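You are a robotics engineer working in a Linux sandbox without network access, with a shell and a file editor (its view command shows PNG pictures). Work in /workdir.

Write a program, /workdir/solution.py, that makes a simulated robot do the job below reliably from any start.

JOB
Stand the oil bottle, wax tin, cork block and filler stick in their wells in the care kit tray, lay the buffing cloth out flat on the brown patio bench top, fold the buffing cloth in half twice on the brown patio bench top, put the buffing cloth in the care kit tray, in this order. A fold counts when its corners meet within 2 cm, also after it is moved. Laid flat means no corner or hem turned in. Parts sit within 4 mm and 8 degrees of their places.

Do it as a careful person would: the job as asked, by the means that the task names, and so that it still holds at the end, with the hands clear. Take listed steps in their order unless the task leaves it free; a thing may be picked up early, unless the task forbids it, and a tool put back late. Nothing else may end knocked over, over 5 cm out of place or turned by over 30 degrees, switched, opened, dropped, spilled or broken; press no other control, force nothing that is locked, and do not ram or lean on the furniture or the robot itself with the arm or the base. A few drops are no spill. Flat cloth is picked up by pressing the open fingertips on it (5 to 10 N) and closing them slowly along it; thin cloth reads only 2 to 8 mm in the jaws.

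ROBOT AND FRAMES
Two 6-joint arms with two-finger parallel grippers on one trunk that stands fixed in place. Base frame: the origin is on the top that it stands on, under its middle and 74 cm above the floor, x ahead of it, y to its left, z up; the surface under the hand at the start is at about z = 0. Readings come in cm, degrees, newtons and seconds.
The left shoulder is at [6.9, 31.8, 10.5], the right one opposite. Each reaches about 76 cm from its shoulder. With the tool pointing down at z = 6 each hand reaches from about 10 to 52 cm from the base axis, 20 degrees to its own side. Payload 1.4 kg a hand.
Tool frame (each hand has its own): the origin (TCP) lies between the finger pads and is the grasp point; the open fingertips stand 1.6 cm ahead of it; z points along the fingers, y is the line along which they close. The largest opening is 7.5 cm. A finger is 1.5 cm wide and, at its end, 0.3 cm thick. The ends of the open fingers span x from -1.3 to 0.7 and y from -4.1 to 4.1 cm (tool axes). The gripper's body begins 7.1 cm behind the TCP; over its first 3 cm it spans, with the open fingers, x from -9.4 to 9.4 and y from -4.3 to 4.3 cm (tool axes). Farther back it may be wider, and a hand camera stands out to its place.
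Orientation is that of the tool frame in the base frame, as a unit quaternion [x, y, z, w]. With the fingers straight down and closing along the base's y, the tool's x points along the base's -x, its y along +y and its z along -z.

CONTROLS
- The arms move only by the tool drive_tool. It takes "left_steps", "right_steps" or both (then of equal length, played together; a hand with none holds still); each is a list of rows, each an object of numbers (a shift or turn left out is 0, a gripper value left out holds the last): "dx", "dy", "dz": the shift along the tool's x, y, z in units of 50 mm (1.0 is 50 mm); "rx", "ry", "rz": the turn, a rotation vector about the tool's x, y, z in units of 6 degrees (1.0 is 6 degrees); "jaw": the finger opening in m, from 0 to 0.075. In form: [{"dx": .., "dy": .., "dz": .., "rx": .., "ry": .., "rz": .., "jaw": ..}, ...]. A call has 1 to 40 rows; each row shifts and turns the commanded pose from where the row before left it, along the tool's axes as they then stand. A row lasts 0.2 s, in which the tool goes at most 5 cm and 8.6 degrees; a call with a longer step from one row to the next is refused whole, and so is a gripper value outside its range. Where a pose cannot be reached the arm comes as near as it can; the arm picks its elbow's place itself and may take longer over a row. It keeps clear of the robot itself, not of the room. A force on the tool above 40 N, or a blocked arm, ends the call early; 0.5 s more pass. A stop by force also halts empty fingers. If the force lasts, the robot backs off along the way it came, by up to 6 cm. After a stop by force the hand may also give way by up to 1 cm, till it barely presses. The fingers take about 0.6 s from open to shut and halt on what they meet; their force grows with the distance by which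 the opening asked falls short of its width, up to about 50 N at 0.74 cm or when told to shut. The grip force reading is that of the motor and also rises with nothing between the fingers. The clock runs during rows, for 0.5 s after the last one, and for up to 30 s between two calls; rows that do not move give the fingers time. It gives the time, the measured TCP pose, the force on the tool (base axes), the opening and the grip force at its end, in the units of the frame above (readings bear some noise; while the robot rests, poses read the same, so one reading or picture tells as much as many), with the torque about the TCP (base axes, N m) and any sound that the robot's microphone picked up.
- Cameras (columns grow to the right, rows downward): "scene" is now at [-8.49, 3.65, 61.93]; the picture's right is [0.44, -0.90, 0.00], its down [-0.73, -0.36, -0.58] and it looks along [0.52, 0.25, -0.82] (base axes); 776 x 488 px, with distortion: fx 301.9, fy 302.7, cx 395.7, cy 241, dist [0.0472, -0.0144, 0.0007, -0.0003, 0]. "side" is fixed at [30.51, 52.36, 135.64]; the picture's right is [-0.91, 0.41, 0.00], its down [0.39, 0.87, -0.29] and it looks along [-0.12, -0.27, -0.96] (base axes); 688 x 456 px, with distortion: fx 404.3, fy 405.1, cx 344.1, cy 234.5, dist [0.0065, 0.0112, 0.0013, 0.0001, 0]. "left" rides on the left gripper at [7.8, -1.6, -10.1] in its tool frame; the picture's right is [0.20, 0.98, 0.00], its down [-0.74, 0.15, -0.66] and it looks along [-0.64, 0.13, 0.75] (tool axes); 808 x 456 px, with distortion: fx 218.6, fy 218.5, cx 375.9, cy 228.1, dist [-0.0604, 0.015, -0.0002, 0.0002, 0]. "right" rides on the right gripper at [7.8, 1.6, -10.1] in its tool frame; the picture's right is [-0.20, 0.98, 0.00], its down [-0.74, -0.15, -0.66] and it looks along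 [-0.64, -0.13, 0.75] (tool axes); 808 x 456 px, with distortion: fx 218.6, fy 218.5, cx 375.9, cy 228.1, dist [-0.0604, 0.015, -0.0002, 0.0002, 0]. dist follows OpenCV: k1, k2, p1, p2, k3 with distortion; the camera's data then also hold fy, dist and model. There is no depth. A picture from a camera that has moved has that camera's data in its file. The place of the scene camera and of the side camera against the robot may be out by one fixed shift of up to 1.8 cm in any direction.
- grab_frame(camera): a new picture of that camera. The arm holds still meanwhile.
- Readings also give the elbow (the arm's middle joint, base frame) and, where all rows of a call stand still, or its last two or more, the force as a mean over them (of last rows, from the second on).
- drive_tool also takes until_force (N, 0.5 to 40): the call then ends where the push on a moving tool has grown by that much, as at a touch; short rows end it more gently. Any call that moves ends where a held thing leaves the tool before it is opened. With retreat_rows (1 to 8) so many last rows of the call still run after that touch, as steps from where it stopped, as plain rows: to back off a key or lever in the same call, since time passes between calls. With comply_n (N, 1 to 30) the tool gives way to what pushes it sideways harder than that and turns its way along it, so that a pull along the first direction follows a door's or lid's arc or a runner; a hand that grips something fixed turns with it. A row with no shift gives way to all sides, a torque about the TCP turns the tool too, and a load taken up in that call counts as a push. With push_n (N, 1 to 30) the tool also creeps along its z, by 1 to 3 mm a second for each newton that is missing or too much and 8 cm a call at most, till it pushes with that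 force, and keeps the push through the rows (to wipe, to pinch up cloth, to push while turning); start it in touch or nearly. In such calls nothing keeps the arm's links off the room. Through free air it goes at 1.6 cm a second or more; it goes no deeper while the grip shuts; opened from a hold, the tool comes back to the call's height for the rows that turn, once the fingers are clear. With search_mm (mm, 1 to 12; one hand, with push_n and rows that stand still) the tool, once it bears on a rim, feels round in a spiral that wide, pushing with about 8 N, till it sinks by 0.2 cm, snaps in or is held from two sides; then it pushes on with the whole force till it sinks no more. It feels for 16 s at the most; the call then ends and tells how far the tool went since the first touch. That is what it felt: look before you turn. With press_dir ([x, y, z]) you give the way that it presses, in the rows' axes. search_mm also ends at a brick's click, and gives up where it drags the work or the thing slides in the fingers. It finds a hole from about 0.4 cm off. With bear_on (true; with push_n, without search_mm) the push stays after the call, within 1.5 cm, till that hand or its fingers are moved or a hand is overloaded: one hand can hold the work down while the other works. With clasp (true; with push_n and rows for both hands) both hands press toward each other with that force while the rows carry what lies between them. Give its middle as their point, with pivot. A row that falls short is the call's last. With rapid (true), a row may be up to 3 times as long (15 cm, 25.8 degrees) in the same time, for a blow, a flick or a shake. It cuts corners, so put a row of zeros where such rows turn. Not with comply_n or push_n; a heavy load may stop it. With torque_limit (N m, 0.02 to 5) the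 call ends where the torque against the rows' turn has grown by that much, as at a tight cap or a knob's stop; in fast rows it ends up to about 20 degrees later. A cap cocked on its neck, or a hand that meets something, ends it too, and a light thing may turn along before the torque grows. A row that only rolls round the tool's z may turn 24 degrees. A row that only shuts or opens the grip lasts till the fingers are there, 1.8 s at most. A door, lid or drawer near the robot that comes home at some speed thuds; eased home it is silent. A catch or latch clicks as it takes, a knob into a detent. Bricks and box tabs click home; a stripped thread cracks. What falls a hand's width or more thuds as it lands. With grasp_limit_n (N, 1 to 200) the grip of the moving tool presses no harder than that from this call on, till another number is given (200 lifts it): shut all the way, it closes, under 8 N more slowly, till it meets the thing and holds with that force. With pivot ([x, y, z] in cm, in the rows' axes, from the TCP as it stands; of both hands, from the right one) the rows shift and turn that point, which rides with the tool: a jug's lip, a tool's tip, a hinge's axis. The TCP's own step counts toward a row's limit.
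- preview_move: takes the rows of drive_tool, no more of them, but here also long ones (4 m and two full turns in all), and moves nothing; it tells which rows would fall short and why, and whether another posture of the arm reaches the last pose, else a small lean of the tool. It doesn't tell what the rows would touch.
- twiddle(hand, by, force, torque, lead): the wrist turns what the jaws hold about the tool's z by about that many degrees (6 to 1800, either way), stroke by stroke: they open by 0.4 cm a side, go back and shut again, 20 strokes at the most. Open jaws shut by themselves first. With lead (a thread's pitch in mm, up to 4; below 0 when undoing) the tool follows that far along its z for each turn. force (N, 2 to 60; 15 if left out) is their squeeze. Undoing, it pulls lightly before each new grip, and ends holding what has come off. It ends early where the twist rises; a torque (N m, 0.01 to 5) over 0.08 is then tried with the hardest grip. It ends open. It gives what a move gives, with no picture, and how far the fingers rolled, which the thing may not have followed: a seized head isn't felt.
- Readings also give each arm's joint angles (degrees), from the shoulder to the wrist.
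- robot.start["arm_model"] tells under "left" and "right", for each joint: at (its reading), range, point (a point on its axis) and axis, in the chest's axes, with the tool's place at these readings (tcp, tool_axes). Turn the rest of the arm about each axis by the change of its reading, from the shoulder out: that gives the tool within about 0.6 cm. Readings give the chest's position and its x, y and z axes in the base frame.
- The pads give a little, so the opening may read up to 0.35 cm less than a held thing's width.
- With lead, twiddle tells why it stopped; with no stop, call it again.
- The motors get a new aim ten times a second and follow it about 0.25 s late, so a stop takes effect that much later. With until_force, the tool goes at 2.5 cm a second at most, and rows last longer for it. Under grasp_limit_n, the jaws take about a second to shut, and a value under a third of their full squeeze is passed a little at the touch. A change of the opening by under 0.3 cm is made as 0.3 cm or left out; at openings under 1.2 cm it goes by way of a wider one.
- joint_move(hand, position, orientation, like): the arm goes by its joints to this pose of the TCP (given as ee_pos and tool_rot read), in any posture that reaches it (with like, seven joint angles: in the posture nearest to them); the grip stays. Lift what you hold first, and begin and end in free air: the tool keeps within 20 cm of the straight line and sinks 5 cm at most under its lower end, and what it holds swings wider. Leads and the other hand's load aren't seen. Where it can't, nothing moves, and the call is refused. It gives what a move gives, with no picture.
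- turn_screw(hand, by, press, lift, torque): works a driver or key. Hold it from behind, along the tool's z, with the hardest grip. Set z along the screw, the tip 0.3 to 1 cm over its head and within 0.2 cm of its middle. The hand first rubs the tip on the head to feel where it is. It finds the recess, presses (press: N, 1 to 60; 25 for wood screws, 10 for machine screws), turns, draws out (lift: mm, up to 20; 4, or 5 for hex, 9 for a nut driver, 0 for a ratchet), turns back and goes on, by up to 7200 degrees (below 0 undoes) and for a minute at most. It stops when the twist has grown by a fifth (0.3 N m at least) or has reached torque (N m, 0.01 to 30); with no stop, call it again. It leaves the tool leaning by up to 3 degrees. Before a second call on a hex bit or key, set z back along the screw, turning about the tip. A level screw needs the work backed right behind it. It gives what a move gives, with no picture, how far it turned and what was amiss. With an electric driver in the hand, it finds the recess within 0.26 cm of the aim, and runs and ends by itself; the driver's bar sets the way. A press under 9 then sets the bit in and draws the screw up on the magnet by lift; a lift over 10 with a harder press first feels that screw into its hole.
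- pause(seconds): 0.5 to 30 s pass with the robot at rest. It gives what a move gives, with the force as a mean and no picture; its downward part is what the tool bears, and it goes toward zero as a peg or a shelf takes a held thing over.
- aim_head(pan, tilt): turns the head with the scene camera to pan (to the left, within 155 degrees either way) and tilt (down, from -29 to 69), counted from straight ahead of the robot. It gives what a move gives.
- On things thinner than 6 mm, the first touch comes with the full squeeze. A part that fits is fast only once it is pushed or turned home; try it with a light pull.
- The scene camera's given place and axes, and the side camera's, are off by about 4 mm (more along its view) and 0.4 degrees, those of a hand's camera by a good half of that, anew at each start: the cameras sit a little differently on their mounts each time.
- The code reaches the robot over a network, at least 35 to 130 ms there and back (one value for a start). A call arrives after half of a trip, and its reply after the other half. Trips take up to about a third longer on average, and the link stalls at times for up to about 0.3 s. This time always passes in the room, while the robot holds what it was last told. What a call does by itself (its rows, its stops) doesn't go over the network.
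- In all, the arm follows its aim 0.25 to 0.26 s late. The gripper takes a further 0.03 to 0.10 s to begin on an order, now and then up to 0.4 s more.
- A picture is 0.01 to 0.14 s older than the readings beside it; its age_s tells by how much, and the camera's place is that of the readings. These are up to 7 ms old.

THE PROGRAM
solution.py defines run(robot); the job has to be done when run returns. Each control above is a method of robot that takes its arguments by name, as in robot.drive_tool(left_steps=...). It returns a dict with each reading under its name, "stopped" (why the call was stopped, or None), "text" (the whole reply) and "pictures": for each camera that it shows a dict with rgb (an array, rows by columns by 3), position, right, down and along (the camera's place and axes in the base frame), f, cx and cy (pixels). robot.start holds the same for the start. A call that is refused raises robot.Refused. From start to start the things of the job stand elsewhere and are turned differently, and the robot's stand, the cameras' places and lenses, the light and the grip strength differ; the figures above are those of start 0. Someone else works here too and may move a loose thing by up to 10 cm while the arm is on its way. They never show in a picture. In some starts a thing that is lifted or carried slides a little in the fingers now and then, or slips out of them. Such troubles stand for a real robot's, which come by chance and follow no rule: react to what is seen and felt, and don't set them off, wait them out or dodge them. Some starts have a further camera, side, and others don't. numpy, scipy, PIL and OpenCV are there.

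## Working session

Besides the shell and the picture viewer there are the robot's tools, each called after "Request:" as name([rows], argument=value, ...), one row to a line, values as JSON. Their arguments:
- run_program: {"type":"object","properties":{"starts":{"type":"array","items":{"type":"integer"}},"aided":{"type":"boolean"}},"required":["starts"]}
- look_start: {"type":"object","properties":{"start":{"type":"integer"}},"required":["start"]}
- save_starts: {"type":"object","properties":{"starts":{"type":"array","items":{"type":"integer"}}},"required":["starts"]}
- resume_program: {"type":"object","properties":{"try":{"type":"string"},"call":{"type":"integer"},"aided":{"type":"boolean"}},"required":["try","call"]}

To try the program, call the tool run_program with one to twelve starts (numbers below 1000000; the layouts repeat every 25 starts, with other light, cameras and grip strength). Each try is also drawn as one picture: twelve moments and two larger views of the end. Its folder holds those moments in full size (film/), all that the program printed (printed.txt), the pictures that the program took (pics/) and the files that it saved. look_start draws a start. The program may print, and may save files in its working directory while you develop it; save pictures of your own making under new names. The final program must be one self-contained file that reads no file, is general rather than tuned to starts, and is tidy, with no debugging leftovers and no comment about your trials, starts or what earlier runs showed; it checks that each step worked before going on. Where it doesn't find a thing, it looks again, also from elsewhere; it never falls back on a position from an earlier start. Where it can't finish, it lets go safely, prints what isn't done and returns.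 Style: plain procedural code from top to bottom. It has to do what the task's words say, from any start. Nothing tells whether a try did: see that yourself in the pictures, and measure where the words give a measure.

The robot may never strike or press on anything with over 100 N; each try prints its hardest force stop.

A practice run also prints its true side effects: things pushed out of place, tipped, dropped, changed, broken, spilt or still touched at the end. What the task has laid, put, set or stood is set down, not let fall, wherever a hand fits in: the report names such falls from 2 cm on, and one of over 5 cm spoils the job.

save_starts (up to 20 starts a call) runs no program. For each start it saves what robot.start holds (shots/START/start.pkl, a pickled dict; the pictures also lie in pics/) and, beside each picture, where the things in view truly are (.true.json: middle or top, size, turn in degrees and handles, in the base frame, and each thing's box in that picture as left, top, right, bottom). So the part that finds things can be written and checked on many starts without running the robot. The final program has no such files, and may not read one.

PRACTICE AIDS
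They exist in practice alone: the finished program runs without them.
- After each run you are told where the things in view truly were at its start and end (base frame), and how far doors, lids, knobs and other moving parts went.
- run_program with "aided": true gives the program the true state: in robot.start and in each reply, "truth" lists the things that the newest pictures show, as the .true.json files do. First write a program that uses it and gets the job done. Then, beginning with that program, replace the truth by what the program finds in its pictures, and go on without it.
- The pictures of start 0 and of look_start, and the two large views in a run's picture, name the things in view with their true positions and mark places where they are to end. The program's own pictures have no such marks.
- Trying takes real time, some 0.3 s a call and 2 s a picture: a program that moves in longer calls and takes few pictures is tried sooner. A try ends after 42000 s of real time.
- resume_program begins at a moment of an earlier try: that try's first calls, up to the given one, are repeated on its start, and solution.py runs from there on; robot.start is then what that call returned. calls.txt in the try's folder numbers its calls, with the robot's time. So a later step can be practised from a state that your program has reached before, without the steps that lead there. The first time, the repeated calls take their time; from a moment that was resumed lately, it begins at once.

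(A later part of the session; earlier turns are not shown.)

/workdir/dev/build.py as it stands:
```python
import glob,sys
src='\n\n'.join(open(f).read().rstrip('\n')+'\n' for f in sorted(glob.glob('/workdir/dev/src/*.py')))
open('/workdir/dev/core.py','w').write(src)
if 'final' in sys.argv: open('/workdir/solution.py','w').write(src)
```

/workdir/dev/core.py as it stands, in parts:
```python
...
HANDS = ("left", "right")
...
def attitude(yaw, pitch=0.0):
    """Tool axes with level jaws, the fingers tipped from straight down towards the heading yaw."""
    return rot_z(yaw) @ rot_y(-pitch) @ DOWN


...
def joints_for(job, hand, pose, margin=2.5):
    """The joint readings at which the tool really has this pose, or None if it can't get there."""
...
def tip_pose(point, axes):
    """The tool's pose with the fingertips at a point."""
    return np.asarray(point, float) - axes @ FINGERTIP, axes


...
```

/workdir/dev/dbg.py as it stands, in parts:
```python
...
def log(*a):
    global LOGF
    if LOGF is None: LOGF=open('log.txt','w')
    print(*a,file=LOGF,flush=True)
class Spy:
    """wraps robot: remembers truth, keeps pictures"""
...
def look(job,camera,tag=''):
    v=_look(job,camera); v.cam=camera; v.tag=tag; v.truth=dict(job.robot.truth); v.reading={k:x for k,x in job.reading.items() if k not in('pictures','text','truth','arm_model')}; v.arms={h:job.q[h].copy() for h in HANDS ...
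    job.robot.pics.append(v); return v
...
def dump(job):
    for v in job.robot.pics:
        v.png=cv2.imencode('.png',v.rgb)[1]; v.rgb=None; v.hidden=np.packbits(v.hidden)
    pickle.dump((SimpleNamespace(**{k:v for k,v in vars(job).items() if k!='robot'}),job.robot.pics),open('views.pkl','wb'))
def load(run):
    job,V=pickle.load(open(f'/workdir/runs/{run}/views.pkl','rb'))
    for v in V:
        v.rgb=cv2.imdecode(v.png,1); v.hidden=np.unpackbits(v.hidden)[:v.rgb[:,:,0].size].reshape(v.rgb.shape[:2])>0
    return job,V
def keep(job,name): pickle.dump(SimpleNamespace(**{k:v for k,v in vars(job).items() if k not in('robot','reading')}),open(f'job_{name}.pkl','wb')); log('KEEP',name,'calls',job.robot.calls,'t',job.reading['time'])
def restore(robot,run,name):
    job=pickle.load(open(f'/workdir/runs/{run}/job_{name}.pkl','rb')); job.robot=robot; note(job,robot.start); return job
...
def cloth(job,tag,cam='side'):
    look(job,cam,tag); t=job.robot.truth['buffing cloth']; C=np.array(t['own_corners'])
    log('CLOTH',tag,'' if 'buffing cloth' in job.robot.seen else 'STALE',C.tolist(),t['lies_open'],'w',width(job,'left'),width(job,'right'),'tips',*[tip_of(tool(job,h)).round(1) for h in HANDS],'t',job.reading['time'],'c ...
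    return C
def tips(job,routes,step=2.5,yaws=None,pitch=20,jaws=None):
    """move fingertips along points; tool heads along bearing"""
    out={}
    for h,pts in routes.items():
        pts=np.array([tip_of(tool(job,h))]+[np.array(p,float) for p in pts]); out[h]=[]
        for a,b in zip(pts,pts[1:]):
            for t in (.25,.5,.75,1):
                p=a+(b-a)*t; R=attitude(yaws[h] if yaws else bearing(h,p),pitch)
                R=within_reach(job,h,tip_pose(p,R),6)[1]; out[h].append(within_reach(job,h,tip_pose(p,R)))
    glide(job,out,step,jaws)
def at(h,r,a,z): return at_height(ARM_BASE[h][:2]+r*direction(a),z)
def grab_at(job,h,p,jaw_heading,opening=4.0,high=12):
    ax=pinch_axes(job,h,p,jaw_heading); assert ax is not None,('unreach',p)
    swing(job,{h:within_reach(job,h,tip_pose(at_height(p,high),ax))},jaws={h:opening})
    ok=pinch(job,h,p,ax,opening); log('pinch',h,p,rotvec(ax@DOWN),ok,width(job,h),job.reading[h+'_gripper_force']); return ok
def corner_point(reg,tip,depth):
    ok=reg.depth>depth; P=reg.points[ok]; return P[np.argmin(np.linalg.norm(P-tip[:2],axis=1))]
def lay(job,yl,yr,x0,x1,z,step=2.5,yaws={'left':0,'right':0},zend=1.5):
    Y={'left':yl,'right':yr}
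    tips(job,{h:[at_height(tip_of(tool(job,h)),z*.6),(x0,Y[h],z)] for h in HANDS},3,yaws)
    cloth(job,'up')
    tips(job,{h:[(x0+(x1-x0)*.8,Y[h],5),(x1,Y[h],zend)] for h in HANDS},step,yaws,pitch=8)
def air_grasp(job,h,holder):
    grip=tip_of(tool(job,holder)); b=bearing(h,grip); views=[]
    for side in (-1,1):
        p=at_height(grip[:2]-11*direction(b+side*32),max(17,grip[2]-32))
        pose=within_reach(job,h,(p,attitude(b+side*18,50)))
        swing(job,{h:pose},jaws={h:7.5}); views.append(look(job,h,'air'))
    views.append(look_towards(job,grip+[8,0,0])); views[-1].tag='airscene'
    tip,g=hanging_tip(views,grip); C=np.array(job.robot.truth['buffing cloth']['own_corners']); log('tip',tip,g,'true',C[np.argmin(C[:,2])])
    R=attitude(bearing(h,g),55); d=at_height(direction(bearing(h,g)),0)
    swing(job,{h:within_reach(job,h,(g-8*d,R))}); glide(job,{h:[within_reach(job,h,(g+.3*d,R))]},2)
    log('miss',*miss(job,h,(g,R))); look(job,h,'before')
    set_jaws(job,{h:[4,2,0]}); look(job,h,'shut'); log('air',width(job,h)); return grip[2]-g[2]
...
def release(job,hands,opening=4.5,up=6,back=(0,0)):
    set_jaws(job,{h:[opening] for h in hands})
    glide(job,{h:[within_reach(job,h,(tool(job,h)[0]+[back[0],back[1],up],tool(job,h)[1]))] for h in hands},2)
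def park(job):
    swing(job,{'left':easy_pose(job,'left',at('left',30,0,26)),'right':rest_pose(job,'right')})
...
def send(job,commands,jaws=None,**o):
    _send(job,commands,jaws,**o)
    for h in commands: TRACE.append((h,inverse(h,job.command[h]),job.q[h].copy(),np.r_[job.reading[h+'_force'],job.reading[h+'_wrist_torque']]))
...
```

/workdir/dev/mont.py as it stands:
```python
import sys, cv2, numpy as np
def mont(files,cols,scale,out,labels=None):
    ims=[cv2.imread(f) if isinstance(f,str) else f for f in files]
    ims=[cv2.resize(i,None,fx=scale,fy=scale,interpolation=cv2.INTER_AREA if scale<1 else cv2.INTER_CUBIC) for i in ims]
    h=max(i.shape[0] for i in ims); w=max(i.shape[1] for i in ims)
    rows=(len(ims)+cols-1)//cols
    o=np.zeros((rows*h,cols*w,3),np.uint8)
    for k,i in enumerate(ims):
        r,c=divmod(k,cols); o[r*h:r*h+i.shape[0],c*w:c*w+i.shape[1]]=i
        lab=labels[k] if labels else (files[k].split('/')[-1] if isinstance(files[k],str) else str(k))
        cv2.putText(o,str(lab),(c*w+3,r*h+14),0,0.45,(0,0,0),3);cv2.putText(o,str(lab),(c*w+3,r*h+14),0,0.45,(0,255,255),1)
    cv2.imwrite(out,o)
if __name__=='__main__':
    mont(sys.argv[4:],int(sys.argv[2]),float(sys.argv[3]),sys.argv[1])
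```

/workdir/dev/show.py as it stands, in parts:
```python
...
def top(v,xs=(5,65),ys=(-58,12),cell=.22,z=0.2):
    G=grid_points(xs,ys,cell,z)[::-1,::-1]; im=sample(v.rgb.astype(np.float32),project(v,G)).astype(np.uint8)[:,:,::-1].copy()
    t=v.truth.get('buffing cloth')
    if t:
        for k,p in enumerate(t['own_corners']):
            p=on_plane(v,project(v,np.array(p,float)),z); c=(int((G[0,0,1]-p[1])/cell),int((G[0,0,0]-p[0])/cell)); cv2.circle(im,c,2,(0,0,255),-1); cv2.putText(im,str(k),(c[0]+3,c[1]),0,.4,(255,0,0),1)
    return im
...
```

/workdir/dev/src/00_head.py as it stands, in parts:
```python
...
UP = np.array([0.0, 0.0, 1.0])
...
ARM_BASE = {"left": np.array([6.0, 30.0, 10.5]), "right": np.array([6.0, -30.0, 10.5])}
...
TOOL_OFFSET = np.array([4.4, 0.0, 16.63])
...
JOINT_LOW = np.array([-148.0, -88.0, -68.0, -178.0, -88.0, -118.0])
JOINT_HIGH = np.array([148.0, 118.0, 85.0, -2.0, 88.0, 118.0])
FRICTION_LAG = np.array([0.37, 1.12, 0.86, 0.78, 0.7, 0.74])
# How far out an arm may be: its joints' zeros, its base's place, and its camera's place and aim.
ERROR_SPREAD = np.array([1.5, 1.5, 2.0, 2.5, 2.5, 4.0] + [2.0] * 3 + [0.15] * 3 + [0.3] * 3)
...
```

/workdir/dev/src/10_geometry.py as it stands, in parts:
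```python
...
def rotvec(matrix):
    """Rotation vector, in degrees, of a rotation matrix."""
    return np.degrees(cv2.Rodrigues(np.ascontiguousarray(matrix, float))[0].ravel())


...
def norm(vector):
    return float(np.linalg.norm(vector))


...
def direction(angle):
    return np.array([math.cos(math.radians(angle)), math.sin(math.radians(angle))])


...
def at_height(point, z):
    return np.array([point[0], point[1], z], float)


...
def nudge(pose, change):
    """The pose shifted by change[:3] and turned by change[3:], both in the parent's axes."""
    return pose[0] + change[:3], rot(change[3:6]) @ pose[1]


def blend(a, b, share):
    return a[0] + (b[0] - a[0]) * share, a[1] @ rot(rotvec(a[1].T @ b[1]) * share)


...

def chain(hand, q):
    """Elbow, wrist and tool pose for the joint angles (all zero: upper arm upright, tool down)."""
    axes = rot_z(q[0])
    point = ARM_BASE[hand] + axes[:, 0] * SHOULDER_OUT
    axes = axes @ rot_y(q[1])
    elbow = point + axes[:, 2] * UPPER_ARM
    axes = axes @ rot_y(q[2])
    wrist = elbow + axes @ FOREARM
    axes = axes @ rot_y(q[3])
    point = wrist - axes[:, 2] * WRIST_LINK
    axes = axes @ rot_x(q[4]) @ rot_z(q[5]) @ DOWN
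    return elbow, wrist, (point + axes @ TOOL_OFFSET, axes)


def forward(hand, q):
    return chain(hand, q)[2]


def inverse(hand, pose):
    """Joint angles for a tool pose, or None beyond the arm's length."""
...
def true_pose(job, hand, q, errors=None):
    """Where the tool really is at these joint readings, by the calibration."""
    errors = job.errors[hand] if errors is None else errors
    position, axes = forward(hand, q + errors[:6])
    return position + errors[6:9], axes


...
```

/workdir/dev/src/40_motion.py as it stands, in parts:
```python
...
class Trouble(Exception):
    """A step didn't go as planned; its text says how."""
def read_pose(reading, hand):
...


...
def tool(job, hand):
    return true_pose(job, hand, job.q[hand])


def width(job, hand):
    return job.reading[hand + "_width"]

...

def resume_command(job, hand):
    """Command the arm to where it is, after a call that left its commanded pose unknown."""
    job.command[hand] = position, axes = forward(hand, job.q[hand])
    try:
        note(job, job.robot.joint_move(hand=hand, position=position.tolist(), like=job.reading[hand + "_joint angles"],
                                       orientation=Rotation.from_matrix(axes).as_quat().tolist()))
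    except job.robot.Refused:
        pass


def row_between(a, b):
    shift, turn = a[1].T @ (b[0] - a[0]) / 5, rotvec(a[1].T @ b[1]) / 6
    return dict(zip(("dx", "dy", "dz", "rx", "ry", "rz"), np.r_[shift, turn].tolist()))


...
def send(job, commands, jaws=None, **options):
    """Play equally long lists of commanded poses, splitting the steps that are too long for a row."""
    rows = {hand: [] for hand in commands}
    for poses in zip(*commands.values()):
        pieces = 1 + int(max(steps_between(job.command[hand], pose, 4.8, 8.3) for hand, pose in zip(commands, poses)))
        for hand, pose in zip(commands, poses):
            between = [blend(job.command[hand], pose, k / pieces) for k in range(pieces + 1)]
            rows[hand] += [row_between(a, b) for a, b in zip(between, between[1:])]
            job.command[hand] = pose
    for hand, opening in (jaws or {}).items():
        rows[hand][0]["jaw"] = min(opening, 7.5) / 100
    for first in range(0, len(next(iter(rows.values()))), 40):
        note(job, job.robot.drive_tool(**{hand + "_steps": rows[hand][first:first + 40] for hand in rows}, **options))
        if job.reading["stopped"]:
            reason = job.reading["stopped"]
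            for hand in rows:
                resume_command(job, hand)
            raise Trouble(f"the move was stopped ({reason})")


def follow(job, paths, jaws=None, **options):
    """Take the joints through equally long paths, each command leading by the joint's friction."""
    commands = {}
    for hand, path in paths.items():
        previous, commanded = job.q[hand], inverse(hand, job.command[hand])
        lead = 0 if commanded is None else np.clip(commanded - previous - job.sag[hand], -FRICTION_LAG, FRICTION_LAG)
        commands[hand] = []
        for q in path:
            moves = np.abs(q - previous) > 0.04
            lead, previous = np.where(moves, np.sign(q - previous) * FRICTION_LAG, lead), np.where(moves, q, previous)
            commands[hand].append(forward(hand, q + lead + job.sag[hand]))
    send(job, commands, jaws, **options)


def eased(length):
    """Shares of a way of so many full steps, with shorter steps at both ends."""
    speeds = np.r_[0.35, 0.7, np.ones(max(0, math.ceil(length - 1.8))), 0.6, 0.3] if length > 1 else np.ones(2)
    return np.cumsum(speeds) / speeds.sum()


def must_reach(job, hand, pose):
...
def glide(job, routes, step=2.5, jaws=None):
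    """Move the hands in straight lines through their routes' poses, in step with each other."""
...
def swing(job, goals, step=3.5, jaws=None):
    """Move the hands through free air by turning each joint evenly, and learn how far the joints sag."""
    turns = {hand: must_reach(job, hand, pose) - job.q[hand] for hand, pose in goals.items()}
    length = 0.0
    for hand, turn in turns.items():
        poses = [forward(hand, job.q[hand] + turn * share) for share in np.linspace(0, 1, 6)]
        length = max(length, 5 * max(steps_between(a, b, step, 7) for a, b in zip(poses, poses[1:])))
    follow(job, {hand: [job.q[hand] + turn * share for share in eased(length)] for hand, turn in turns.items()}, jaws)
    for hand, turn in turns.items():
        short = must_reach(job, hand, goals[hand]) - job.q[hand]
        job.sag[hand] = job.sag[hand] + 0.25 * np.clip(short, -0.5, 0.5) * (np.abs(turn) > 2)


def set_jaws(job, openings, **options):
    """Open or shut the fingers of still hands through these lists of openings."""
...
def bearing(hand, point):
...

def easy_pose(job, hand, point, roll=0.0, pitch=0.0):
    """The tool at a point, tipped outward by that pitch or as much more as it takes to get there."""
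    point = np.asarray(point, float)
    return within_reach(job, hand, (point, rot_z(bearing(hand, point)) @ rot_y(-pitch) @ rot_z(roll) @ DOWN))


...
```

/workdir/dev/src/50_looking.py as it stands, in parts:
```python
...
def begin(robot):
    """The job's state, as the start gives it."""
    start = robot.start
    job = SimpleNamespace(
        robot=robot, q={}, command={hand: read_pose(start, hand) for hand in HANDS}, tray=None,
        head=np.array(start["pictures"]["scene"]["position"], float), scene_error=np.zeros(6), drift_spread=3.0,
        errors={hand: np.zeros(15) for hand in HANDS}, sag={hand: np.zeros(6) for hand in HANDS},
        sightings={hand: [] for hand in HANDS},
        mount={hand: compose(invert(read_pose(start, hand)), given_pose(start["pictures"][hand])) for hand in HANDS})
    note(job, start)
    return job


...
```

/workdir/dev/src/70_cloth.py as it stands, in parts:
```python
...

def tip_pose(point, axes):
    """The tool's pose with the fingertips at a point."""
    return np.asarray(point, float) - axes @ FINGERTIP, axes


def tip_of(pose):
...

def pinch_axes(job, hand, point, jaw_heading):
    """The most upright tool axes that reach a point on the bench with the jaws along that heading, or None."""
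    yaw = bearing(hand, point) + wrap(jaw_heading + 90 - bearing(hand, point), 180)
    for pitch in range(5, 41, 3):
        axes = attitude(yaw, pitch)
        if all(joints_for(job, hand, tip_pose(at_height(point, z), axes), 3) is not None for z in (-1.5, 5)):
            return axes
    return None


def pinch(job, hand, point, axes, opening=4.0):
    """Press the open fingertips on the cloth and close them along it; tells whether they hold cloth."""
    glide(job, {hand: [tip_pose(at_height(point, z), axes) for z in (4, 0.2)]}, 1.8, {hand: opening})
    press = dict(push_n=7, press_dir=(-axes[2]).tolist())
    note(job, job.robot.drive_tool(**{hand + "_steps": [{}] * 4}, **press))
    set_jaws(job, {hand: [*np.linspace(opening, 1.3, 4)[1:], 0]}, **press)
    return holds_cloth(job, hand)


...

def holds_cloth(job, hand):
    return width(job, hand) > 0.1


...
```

```bash
cd /workdir; cat > dev/t19.py <<'E'
import sys; sys.path.insert(0,'/workdir/dev')
from dbg import *
job=SimpleNamespace(errors={h:np.zeros(15) for h in HANDS})
for h,y in (('right',-31),('right',-38),('left',-5)):
  for z in (36,30,24,16,8,2):
    s=''
    for x in (14,17,20,23,26,32,40,48,52,56):
        ok=[p for p in range(-40,111,5) if joints_for(job,h,tip_pose((x,y,z),attitude(0,p)),5) is not None]
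        s+=f' {x}:'+(f'{ok[0]}..{ok[-1]}' if ok else '-').ljust(8)
    print(h,y,z,s)
E
python3 dev/t19.py
```

```text
right -31 36  14:-        17:-        20:-        23:60..75   26:55..110  32:50..110  40:50..110  48:50..110  52:55..110  56:60..110 
right -31 30  14:-        17:-        20:55..55   23:45..75   26:45..95   32:40..110  40:35..110  48:40..110  52:45..110  56:50..110 
right -31 24  14:-        17:-        20:40..55   23:35..75   26:30..85   32:25..105  40:25..110  48:30..110  52:35..110  56:40..110 
right -31 16  14:-        17:25..45   20:15..60   23:10..65   26:10..70   32:5..85    40:10..90   48:15..100  52:20..100  56:30..100 
right -31 8  14:-20..35  17:-20..45  20:-20..50  23:-20..55  26:-15..60  32:-10..65  40:-5..75   48:5..85    52:10..90   56:20..90  
right -31 2  14:-40..35  17:-40..35  20:-40..45  23:-40..50  26:-35..50  32:-25..55  40:-15..65  48:0..80    52:5..80    56:10..85  
right -38 36  14:-        17:-        20:-        23:-        26:60..110  32:50..110  40:50..110  48:55..110  52:60..110  56:60..110 
right -38 30  14:-        17:-        20:-        23:-        26:45..105  32:40..110  40:40..110  48:40..110  52:45..110  56:50..110 
right -38 24  14:-        17:-        20:-        23:35..70   26:30..95   32:25..100  40:25..110  48:30..110  52:35..110  56:40..110 
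right -38 16  14:-        17:25..30   20:15..55   23:10..75   26:10..85   32:10..85   40:10..95   48:20..100  52:25..100  56:30..100 
right -38 8  14:-25..35  17:-25..50  20:-20..65  23:-20..80  26:-15..70  32:-10..70  40:-5..80   48:5..90    52:10..90   56:20..90  
right -38 2  14:-40..45  17:-40..55  20:-40..65  23:-40..60  26:-35..55  32:-25..60  40:-15..70  48:0..80    52:5..80    56:15..85  
left -5 36  14:-        17:-        20:-        23:-        26:-        32:75..105  40:75..110  48:75..110  52:80..110  56:85..110 
left -5 30  14:-        17:-        20:-        23:-        26:75..80   32:60..100  40:60..105  48:65..110  52:70..110  56:75..110 
left -5 24  14:-        17:-        20:-        23:-        26:55..80   32:50..95   40:50..100  48:55..105  52:60..110  56:65..110 
left -5 16  14:-        17:40..50   20:30..70   23:25..80   26:25..80   32:25..90   40:35..95   48:45..100  52:50..105  56:55..105 
left -5 8  14:-20..60  17:-15..70  20:-10..75  23:-5..80   26:0..80    32:5..90    40:20..90   48:30..95   52:40..95   56:45..100 
left -5 2  14:-40..60  17:-35..70  20:-25..75  23:-20..80  26:-15..80  32:-5..85   40:10..90   48:25..90   52:35..95   56:40..95  
```

```bash
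cd /workdir; python3 - <<'E'
import re
p='dev/src/40_motion.py'; s=open(p).read()
a=s.index('def follow('); b=s.index('def eased(')
s=s[:a]+'''def give(hand, q, force):
    """How far the soft joints give way when the fingertips bear down with a force."""
    tips = [tip_of(forward(hand, q + 0.1 * step))[2] for step in np.r_[np.zeros((1, 6)), np.eye(6)]]
    return np.degrees(force * np.degrees((np.array(tips[1:]) - tips[0]) / 0.1) / 100 / STIFFNESS)


def follow(job, paths, jaws=None, forces=None, **options):
    """Take the joints through equally long paths, each command leading by the joint's friction.

    forces tells for each step how hard the fingertips are to bear down.
    """
    commands = {}
    for hand, path in paths.items():
        previous, commanded = job.q[hand], inverse(hand, job.command[hand])
        lead = 0 if commanded is None else np.clip(commanded - previous, -FRICTION_LAG, FRICTION_LAG)
        commands[hand] = []
        for k, q in enumerate(path):
            aim = q - give(hand, q, forces[k]) if forces else q
            moves = np.abs(aim - previous) > 0.04
            lead, previous = np.where(moves, np.sign(aim - previous) * FRICTION_LAG, lead), np.where(moves, aim, previous)
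            commands[hand].append(forward(hand, aim + lead))
    send(job, commands, jaws, **options)


def learn_drift(job, hand, q):
    """After a free move to these joint angles, correct what the arm is believed to be commanded to."""
    wanted, reached = forward(hand, q), forward(hand, job.q[hand])
    miss = np.r_[reached[0] - wanted[0], rotvec(reached[1] @ wanted[1].T)]
    job.command[hand] = nudge(job.command[hand], miss * (0.8 if norm(miss[:3]) > 0.6 else 0.25))
    return norm(miss[:3])


'''+s[b:]
s=s.replace('''    """Move the hands through free air by turning each joint evenly, and learn how far the joints sag."""
    turns = {hand: must_reach(job, hand, pose) - job.q[hand] for hand, pose in goals.items()}''','''    """Move the hands through free air by turning each joint evenly."""
    turns = {hand: must_reach(job, hand, pose) - job.q[hand] for hand, pose in goals.items()}''')
s=s.replace('''    for hand, turn in turns.items():
        short = must_reach(job, hand, goals[hand]) - job.q[hand]
        job.sag[hand] = job.sag[hand] + 0.25 * np.clip(short, -0.5, 0.5) * (np.abs(turn) > 2)
''','''    for hand, pose in goals.items():
        learn_drift(job, hand, must_reach(job, hand, pose))
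''')
s=s.replace('''def easy_pose(''','''def nearest_pose(job, hand, tip, axes, q=None):
    """The pose with the fingertips at a point whose axes come as near to these as the arm allows."""
    if joints_for(job, hand, tip_pose(tip, axes), 7) is not None:
        return tip_pose(tip, axes)
    low, high = JOINT_LOW + 7, JOINT_HIGH - 7
    q = np.array([bearing(hand, tip), 20, -10, -60, 0, 0]) if q is None else np.clip(q, low + 0.1, high - 0.1)

    def misfit(q):
        pose = true_pose(job, hand, q)
        out = (pose[0] - pose[1] @ TOOL_OFFSET - ARM_BASE[hand])[:2] @ direction(q[0])
        return np.r_[(tip_of(pose) - tip) * 60, rotvec(pose[1] @ axes.T), 30 * max(0, 7 - out)]

    pose = true_pose(job, hand, least_squares(misfit, q, bounds=(low, high), max_nfev=40, ftol=1e-4).x)
    if norm(tip_of(pose) - tip) > 0.5:
        raise Trouble(f"the {hand} hand can't reach {np.round(tip, 1)}")
    return pose


def easy_pose(''')
open(p,'w').write(s)
p='dev/src/00_head.py'; s=open(p).read()
s=s.replace("# How far out an arm may be","STIFFNESS = np.array([80.0, 80.0, 80.0, 10.0, 10.0, 10.0])\n# How far out an arm may be"); open(p,'w').write(s)
p='dev/src/50_looking.py'; s=open(p).read()
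s=s.replace("errors={hand: np.zeros(15) for hand in HANDS}, sag={hand: np.zeros(6) for hand in HANDS},\n        sightings","errors={hand: np.zeros(15) for hand in HANDS}, sightings"); open(p,'w').write(s)
p='dev/src/70_cloth.py'; s=open(p).read()
a=s.index('def tip_pose('); b=s.index('def pinch_axes('); tp=s[a:b]; s=s[:a]+s[b:]
a=s.index('def pinch('); b=s.index('def holds_cloth(')
s=s[:a]+'''def press(job, spots, force=7.0):
    """Bring the fingertips down on the bench at these poses and bear down."""
    heights = (3, 2, 1.2, 0.6, 0.2, 0.1, 0.1, 0.1)
    follow(job, {hand: [must_reach(job, hand, (pose[0] + UP * z, pose[1])) for z in heights] for hand, pose in spots.items()},
           forces=[0, 0, 0, 0, 0, force / 2, force, force])


def pinch(job, spots, opening=4.0, force=7.0):
    """Press the open fingertips on the cloth at these poses and close them along it."""
    press(job, spots, force)
    set_jaws(job, {hand: [*np.linspace(opening, 1.3, 5)[1:], 0] for hand in spots})


'''+s[b:]
open(p,'w').write(s)
p='dev/src/10_geometry.py'; s=open(p).read()
s=s.replace("def chain(",tp+"def chain("); open(p,'w').write(s)
p='dev/dbg.py'; s=open(p).read()
a=s.index('def tips('); b=s.index('def at(')
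s=s[:a]+'''def tips(job,routes,step=2.5,axes=None,jaws=None,n=4):
    """move fingertips along points; axes: wanted tool axes per hand (at the end of route)"""
    out={}
    for h,pts in routes.items():
        R0=tool(job,h)[1]; R1=axes[h] if isinstance(axes,dict) else R0 if axes is None else axes
        pts=np.array([tip_of(tool(job,h))]+[np.array(p,float) for p in pts]); out[h]=[]; q=job.q[h]
        for k,(a,b) in enumerate(zip(pts,pts[1:])):
            for t in np.arange(1,n+1)/n:
                R=blend((a,R0),(a,R1),min(1,(k+t)))[1]
                out[h].append(nearest_pose(job,h,a+(b-a)*t,R,q)); q=must_reach(job,h,out[h][-1])
    glide(job,out,step,jaws)
    log('  miss',*[(tip_of(tool(job,h))-routes[h][-1]).round(1) for h in routes])
def hover(job,spots,opening=4.0,high=11):
    swing(job,{h:nearest_pose(job,h,tip_of(p)+UP*high,p[1]) for h,p in spots.items()},jaws={h:opening for h in spots})
    glide(job,{h:[(p[0]+UP*4,p[1])] for h,p in spots.items()})
    log('  hover',*[round(learn_drift(job,h,must_reach(job,h,(p[0]+UP*4,p[1]))),2) for h,p in spots.items()])
def spot(job,h,p,jaw_heading):
    ax=pinch_axes(job,h,np.asarray(p,float),jaw_heading); assert ax is not None,('unreach',h,p); return tip_pose(at_height(p,0),ax)
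def grab(job,spots,opening=4.0,force=7,pic=True):
    hover(job,spots,opening); pinch(job,spots,opening,force)
    for h,p in spots.items():
        log('pinch',h,tip_of(p),'off',(tip_of(tool(job,h))-tip_of(p)).round(2),'w',width(job,h),job.reading[h+'_force'])
        if pic: look(job,h,'shut')
'''+s[b:]
a=s.index('def grab_at('); b=s.index('def corner_point('); s=s[:a]+s[b:]
a=s.index('def lay('); b=s.index('def air_grasp('); s=s[:a]+s[b:]
open(p,'w').write(s)
E
python3 dev/build.py
cat > solution.py <<'E'
import sys; sys.path.insert(0,'/workdir/dev')
from dbg import *
def run(robot):
    job=restore(Spy(robot),'016_start46','flat')
    try:
        y0=job.tray[0][1]-12.8
        C=cloth(job,'')[:,:2]
        grab(job,{'left':spot(job,'left',(45.3,-2.2),90),'right':spot(job,'right',(43.9,-29.2),90)})
        yl=y0-8; Y={'left':yl,'right':yl-26}; D=attitude(0,10)
        tips(job,{h:[at_height(tip_of(tool(job,h)),6),(38,Y[h],20),(28,Y[h],35),(23.5,Y[h],35)] for h in HANDS},2.5,D); cloth(job,'up'); cloth(job,'up','scene'); keep(job,'up')
        tips(job,{h:[(24.5,Y[h],30),(33,Y[h],25),(44,Y[h],16),(52,Y[h],7),(55,Y[h],2)] for h in HANDS},2,D); cloth(job,'laid')
        for h in HANDS: look(job,h,'held')
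        release(job,HANDS)
        park(job); cloth(job,'flat'); cloth(job,'flat','scene'); keep(job,'flat')
    except Trouble as e: log('TROUBLE',e)
    finally: dump(job)
E
cat > dev/t19.py <<'E'
import sys; sys.path.insert(0,'/workdir/dev')
from dbg import *
job=pickle.load(open('runs/016_start46/job_flat.pkl','rb'))
t=time.time()
for h,y in (('left',-3.8),('right',-29.8)):
  q=None
  for x,z in ((45,6),(38,20),(28,35),(23.5,35),(24.5,30),(33,25),(44,16),(52,7),(55,2)):
    p=nearest_pose(job,h,np.array([x,y,z]),attitude(0,10),q); q=must_reach(job,h,p); print(h,x,z,q.round(0),p[1][:,2],p[1][:,1])
print(time.time()-t)
E
python3 dev/t19.py
```

```text
left 45 6 [-40.  58. -61. -11.   6.  39.] [ 0.28 -0.08 -0.96] [ 0.    1.   -0.09]
left 38 20 [-45.  34. -49.  -9.   6.  44.] [ 0.39 -0.22 -0.89] [ 0.04  0.97 -0.23]
left 28 35 [-54.  13. -48.  -9.   7.  52.] [ 0.51 -0.5  -0.69] [ 0.14  0.85 -0.51]
left 23.5 35 [-60.   7. -41.  -9.   7.  57.] [ 0.46 -0.53 -0.71] [ 0.13  0.83 -0.54]
left 24.5 30 [-58.   9. -34.  -9.   7.  56.] [ 0.41 -0.43 -0.8 ] [ 0.1   0.9  -0.43]
left 33 25 [-49.  23. -43.  -9.   7.  48.] [ 0.42 -0.3  -0.86] [ 0.06  0.95 -0.31]
left 44 16 [-41.  46. -61. -10.   6.  40.] [ 0.4  -0.2  -0.89] [ 0.03  0.98 -0.21]
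left 52 7 [-36.  59. -61. -24.   6.  35.] [ 0.44 -0.19 -0.88] [ 0.03  0.98 -0.2 ]
left 55 2 [-34.  65. -61. -31.   6.  33.] [ 0.46 -0.19 -0.87] [ 0.03  0.98 -0.19]
right 45 6 [  0.  30. -14. -23.   0.  -1.] [ 0.17  0.   -0.98] [0. 1. 0.]
right 38 20 [  0.   7. -15.  -9.   0.  -1.] [ 0.33  0.   -0.94] [-0.  1.  0.]
right 28 35 [  0. -27. -13.  -9.   0.  -1.] [ 0.78 -0.   -0.62] [ 0.  1. -0.]
right 23.5 35 [ 38. -39.  -2.  -9. -41.  -7.] [ 0.87 -0.16 -0.46] [ 0.    0.95 -0.32]
right 24.5 30 [  0. -35.   0.  -9.   0.  -1.] [ 0.73  0.   -0.69] [0. 1. 0.]
right 33 25 [ 0. -9. -8. -9.  0. -1.] [ 0.49  0.   -0.87] [-0.  1.  0.]
right 44 16 [  0.  24. -27.  -9.   0.  -1.] [ 0.26  0.   -0.97] [-0.  1.  0.]
right 52 7 [  0.  50. -49.  -9.   0.  -1.] [ 0.19  0.   -0.98] [-0.  1.  0.]
right 55 2 [  0.  62. -61.  -9.   0.  -1.] [ 0.18  0.   -0.98] [-0.  1.  0.]
0.12469720840454102
```

```bash
cd /workdir; sed -i 's/30 \* max(0, 7 - out)/30 * max(0, 5 - out)/' dev/src/40_motion.py; python3 dev/build.py; sed -i 's/(23.5,Y\[h\],35)/(24,Y[h],34)/' solution.py; python3 dev/t19.py | grep 'right 2'
```

```text
right 28 35 [  0. -27. -13.  -9.   0.  -1.] [ 0.78 -0.   -0.62] [ 0.  1. -0.]
right 23.5 35 [  1. -38.  -7.  -9.  -0.  -1.] [ 0.83 -0.   -0.55] [-0.  1. -0.]
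right 24.5 30 [  0. -35.   0.  -9.   1.  -1.] [ 0.73  0.   -0.69] [-0.  1.  0.]
```

Request:
resume_program(try="016_start46", call=95, aided=true)

```text
start 46: the program ran to its end; ended at 181 s after 10 calls; force stops 0; side effects: ck cloth is still touched; picture: runs/019_start46/film.png
truly, at the start (base frame, cm): worktop oil bottle middle [52.4, 38.5, 5.2], turned -26.0 degrees; wax tin middle [58.3, 8.0, 1.9], turned -71.0 degrees; cork block middle [56.2, 18.0, 1.9], turned 177.0 degrees; filler stick middle [44.3, 40.6, 3.4], turned -152.0 degrees; buffing cloth middle [3.2, 60.0, 2.0], its own corners [[16.9, 63.7, 0.3], [3.6, 64.4, 0.1], [-10.0, 63.0, -1.0], [-1.7, 50.4, 0.1]], 24% lying open; brown patio bench top top [27.0, -15.0, 0.0], turned -90.0 degrees; care kit tray top [28.6, 17.0, 0.6], turned -90.0 degrees; care kit tray middle [32.5, 17.0, 1.8], turned 90.0 degrees
truly, at the end (base frame, cm): worktop oil bottle middle [52.4, 38.5, 5.2], turned -26.0 degrees; wax tin middle [58.3, 8.0, 1.9], turned -71.0 degrees; cork block middle [56.2, 18.0, 1.9], turned 177.0 degrees; filler stick middle [44.3, 40.6, 3.4], turned -152.0 degrees; buffing cloth middle [32.2, -16.2, 1.2], its own corners [[48.6, -0.1, 0.6], [44.2, -30.0, 5.4], [26.0, -33.1, 0.3], [23.9, -3.1, 2.5]], 66% lying open; brown patio bench top top [27.0, -15.0, 0.0], turned -90.0 degrees; care kit tray top [28.6, 17.0, 0.6], turned -90.0 degrees; care kit tray middle [32.5, 17.0, 1.8], turned 90.0 degrees
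```

```bash
cd /workdir; cat runs/019_start46/log.txt; python3 dev/show.py 019 shut,up,laid,held,flat 5 1.2
```

```text
CLOTH   [[48.2, -1.3, 0.7], [45.2, -31.0, 0.1], [23.7, -32.5, 0.3], [24.7, -2.5, 1.4]] 0.65 w 4.46 4.5 tips [37.3 30.  24.9] [ 17.4 -59.2  23. ] t 161.6 calls 1
  hover 0.63 0.29
pinch left [45.3 -2.2  0. ] off [-0.21 -0.66  0.62] w 0.0 [-2.1, 1.3, 10.5]
pinch right [ 43.9 -29.2   0. ] off [ 0.29  0.08 -0.09] w 0.29 [1.1, -0.3, 10.4]
STOPPED drive_tool stopped in row 5 (left hand): the held thing left the tool; the commanded pose is now the measured one
TROUBLE the move was stopped (stopped in row 5 (left hand): the held thing left the tool; the commanded pose is now the measured one)
```

View /workdir/dev/m1.png

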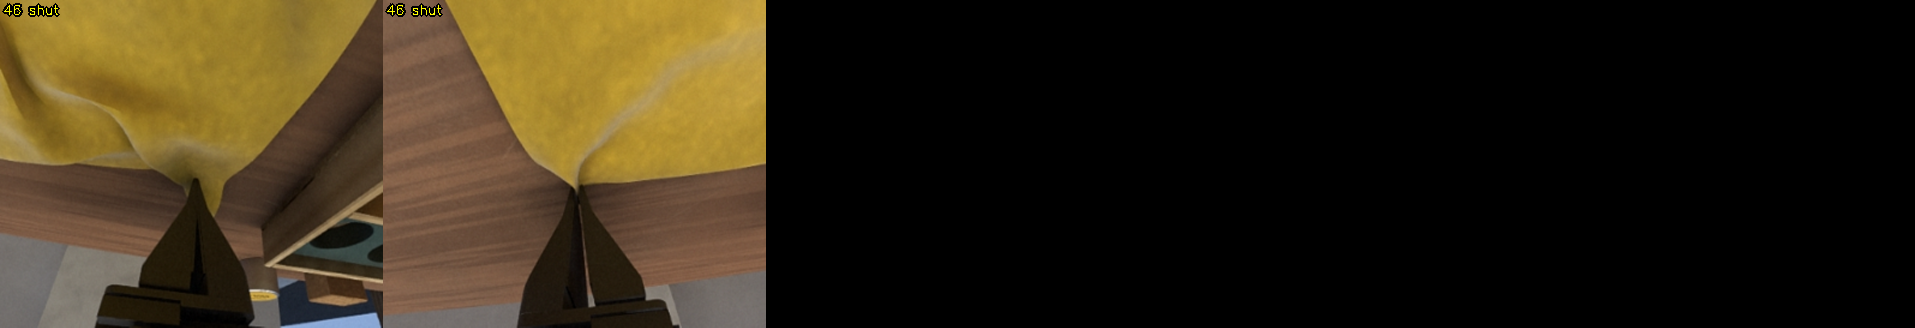

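```bash
cd /workdir; python3 - <<'E'
p='dev/dbg.py'; s=open(p).read()
a=s.index('def grab('); b=s.index('def at(')
s=s[:a]+'''def grab(job,spots,opening=4.0,force=7,pic=True,inward=None):
    hover(job,spots,opening)
    for k in range(4):
        pinch(job,spots,opening,force)
        for h,p in spots.items():
            log('pinch',h,tip_of(p),'off',(tip_of(tool(job,h))-tip_of(p)).round(2),'w',width(job,h),job.reading[h+'_force'])
            if pic: look(job,h,'shut')
        spots={h:(p[0]+(0 if inward is None else .6*at_height(inward[h],0)),p[1]) for h,p in spots.items() if width(job,h)<.1}
        if not spots: return True
        opening+=.5; glide(job,{h:[(p[0]+UP*4,p[1])] for h,p in spots.items()}); set_jaws(job,{h:[opening] for h in spots})
    raise Trouble('no pinch')
'''+s[b:]
open(p,'w').write(s)
p='dev/src/40_motion.py'; s=open(p).read()
a=s.index('def resume_command('); b=s.index('def row_between(')
s=s[:a]+s[b:]
s=s.replace('''            reason = job.reading["stopped"]
            for hand in rows:
                resume_command(job, hand)
            raise Trouble(f"the move was stopped ({reason})")''','''            job.command.update({hand: read_pose(job.reading, hand) for hand in rows})
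            raise Trouble(job.reading["stopped"])''')
open(p,'w').write(s)
E
python3 dev/build.py; sed -i "s/(43.9,-29.2),90)})/(43.9,-29.2),90)},inward={'left':(-1,-.3),'right':(-1,.3)})/; s/(45.3,-2.2)/(44.6,-1.8)/" solution.py
```

```text
(no output)
```

Request:
resume_program(try="016_start46", call=95, aided=true)

```text
start 46: the program ran to its end; ended at 212 s after 24 calls; force stops 0; side effects: none; picture: runs/020_start46/film.png
truly, at the start (base frame, cm): worktop oil bottle middle [52.4, 38.5, 5.2], turned -26.0 degrees; wax tin middle [58.3, 8.0, 1.9], turned -71.0 degrees; cork block middle [56.2, 18.0, 1.9], turned 177.0 degrees; filler stick middle [44.3, 40.6, 3.4], turned -152.0 degrees; buffing cloth middle [3.2, 60.0, 2.0], its own corners [[16.9, 63.7, 0.3], [3.6, 64.4, 0.1], [-10.0, 63.0, -1.0], [-1.7, 50.4, 0.1]], 24% lying open; brown patio bench top top [27.0, -15.0, 0.0], turned -90.0 degrees; care kit tray top [28.6, 17.0, 0.6], turned -90.0 degrees; care kit tray middle [32.5, 17.0, 1.8], turned 90.0 degrees
truly, at the end (base frame, cm): worktop oil bottle middle [52.4, 38.5, 5.2], turned -26.0 degrees; wax tin middle [58.3, 8.0, 1.9], turned -71.0 degrees; cork block middle [56.2, 18.0, 1.9], turned 177.0 degrees; filler stick middle [44.3, 40.6, 3.4], turned -152.0 degrees; buffing cloth middle [41.4, -16.5, 0.4], its own corners [[59.8, -2.6, 0.1], [56.4, -32.3, 0.2], [24.3, -34.0, 0.1], [25.2, 0.9, 1.2]], 87% lying open; brown patio bench top top [27.0, -15.0, 0.0], turned -90.0 degrees; care kit tray top [28.6, 17.0, 0.6], turned -90.0 degrees; care kit carton middle [4.5, -61.0, 5.5], turned 96.0 degrees; care kit tray middle [32.5, 17.0, 1.8], turned 90.0 degrees
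```

```bash
cd /workdir; cat runs/020_start46/log.txt; python3 dev/show.py 020 shut,up,laid,held,flat 5 1.2
```

```text
CLOTH   [[48.2, -1.3, 0.7], [45.2, -31.0, 0.1], [23.7, -32.5, 0.3], [24.7, -2.5, 1.4]] 0.65 w 4.46 4.5 tips [37.3 30.  24.9] [ 17.4 -59.2  23. ] t 161.6 calls 1
  hover 1.22 0.34
pinch left [44.6 -1.8  0. ] off [-0.09 -1.15  0.67] w 0.0 [0.4, -0.5, 8.6]
pinch right [ 43.9 -29.2   0. ] off [ 0.31 -0.14 -0.18] w 0.34 [-4.1, 0.6, 9.5]
pinch left [44.   -1.98  0.  ] off [-0.14 -0.82  0.58] w 0.26 [1.5, -1.5, 9.8]
  miss [-0.2 -0.1 -0. ] [-0.1  0.4 -0.1]
CLOTH up  [[27.7, -2.8, 34.6], [22.6, -29.3, 34.3], [17.1, -32.7, 3.8], [18.2, -1.8, 6.5]] 0.22 w 0.24 0.34 tips [23.8 -4.  34. ] [ 23.9 -29.4  33.9] t 196.1 calls 14
CLOTH up  [[27.7, -2.8, 34.6], [22.6, -29.4, 34.3], [18.6, -32.7, 3.6], [19.4, -1.6, 6.4]] 0.2 w 0.24 0.34 tips [23.8 -4.  34. ] [ 23.9 -29.4  33.9] t 196.1 calls 15
KEEP up calls 15 t 196.1
  miss [-0.2 -0.3  0.9] [0.9 0.2 0.4]
CLOTH laid  [[59.0, -2.6, 3.1], [56.5, -29.8, 1.7], [24.8, -34.2, 0.1], [25.3, 1.0, 1.1]] 0.83 w 0.24 0.34 tips [54.8 -4.2  2.9] [ 55.9 -29.7   2.4] t 202.3 calls 17
CLOTH flat  [[59.8, -2.6, 0.1], [56.4, -32.3, 0.2], [24.3, -34.0, 0.1], [25.2, 0.9, 1.2]] 0.87 w 4.54 4.54 tips [36.5 29.8 24.7] [ 16.4 -58.8  22.4] t 211.7 calls 23
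CLOTH flat  [[59.8, -2.6, 0.1], [56.4, -32.3, 0.2], [24.3, -34.0, 0.1], [25.2, 0.9, 1.2]] 0.87 w 4.54 4.54 tips [36.5 29.8 24.7] [ 16.4 -58.8  22.4] t 211.7 calls 24
KEEP flat calls 24 t 211.7
```

View /workdir/dev/m1.png

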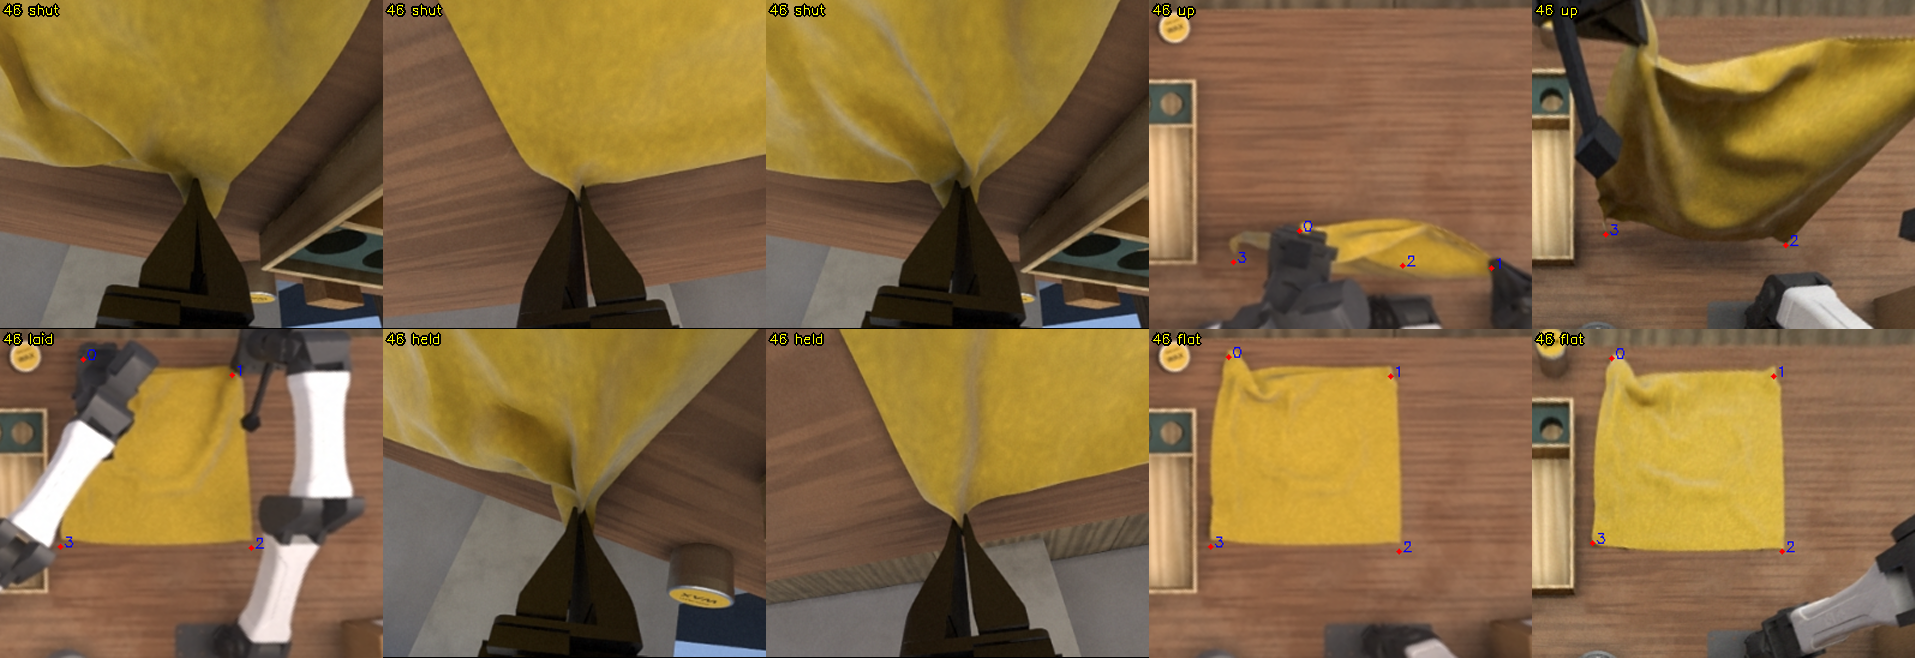

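```bash
cd /workdir; cat > dev/t17.py <<'E'
import sys; sys.path.insert(0,'/workdir/dev')
from dbg import *
from show import top
job,V=load('020_start46')
V[-2].pose=V[-2].given[0]+job.scene_error[:3],V[-2].given[1]
ims=[top(v,(20,64),(-39,5),.06) for v in (V[-2],V[-1])]
cv2.imwrite('dev/m2.png',np.hstack(ims))
print(V[-1].truth['buffing cloth'])
E
python3 dev/t17.py
```

```text
{'name': 'buffing cloth', 'centre': [41.4, -16.5, 0.4], 'corners': [[59.8, -2.6, 0.1], [25.2, 0.9, 1.2], [24.3, -34.0, 0.1], [56.4, -32.3, 0.2]], 'top_z': 2.6, 'own_corners': [[59.8, -2.6, 0.1], [56.4, -32.3, 0.2], [24.3, -34.0, 0.1], [25.2, 0.9, 1.2]], 'lies_open': 0.87}
```

View /workdir/dev/m2.png

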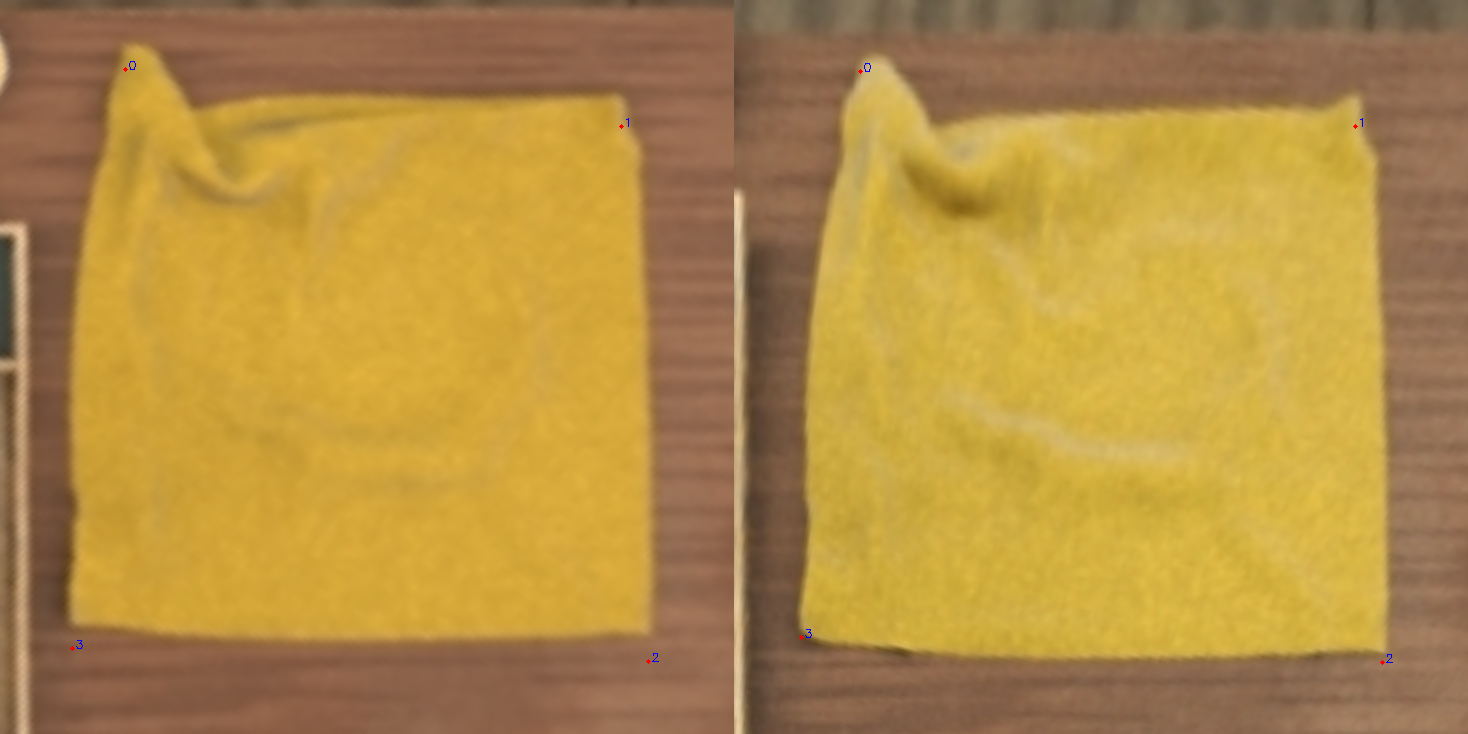

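```bash
cd /workdir
cat > solution.py <<'E'
import sys; sys.path.insert(0,'/workdir/dev')
from dbg import *
def run(robot):
    job=restore(Spy(robot),'020_start46','flat')
    try:
        C=cloth(job,'')[:,:2]
        S={'left':spot(job,'left',(42.6,-1.6),0),'right':tip_pose((41.8,-32.2,0),attitude(90,5))}
        grab(job,S,inward={'left':(0,-1),'right':(0,1)})
        Y={'left':-3,'right':-33.5}; D={'left':attitude(-90,5),'right':attitude(90,5)}
        tips(job,{h:[at_height(tip_of(tool(job,h)),6),(43,Y[h],14),(46,Y[h],21)] for h in HANDS},2,D); cloth(job,'up'); cloth(job,'up','scene'); keep(job,'up')
        for h in HANDS: look(job,h,'held')
        tips(job,{h:[(44,Y[h],17),(37,Y[h],13),(29,Y[h],7),(24,Y[h],2.5)] for h in HANDS},2,D); cloth(job,'laid')
        for h in HANDS: look(job,h,'held')
        release(job,HANDS)
        park(job); cloth(job,'flat'); cloth(job,'flat','scene'); keep(job,'half')
    except Trouble as e: log('TROUBLE',e)
    finally: dump(job)
E
```

```text
(no output)
```

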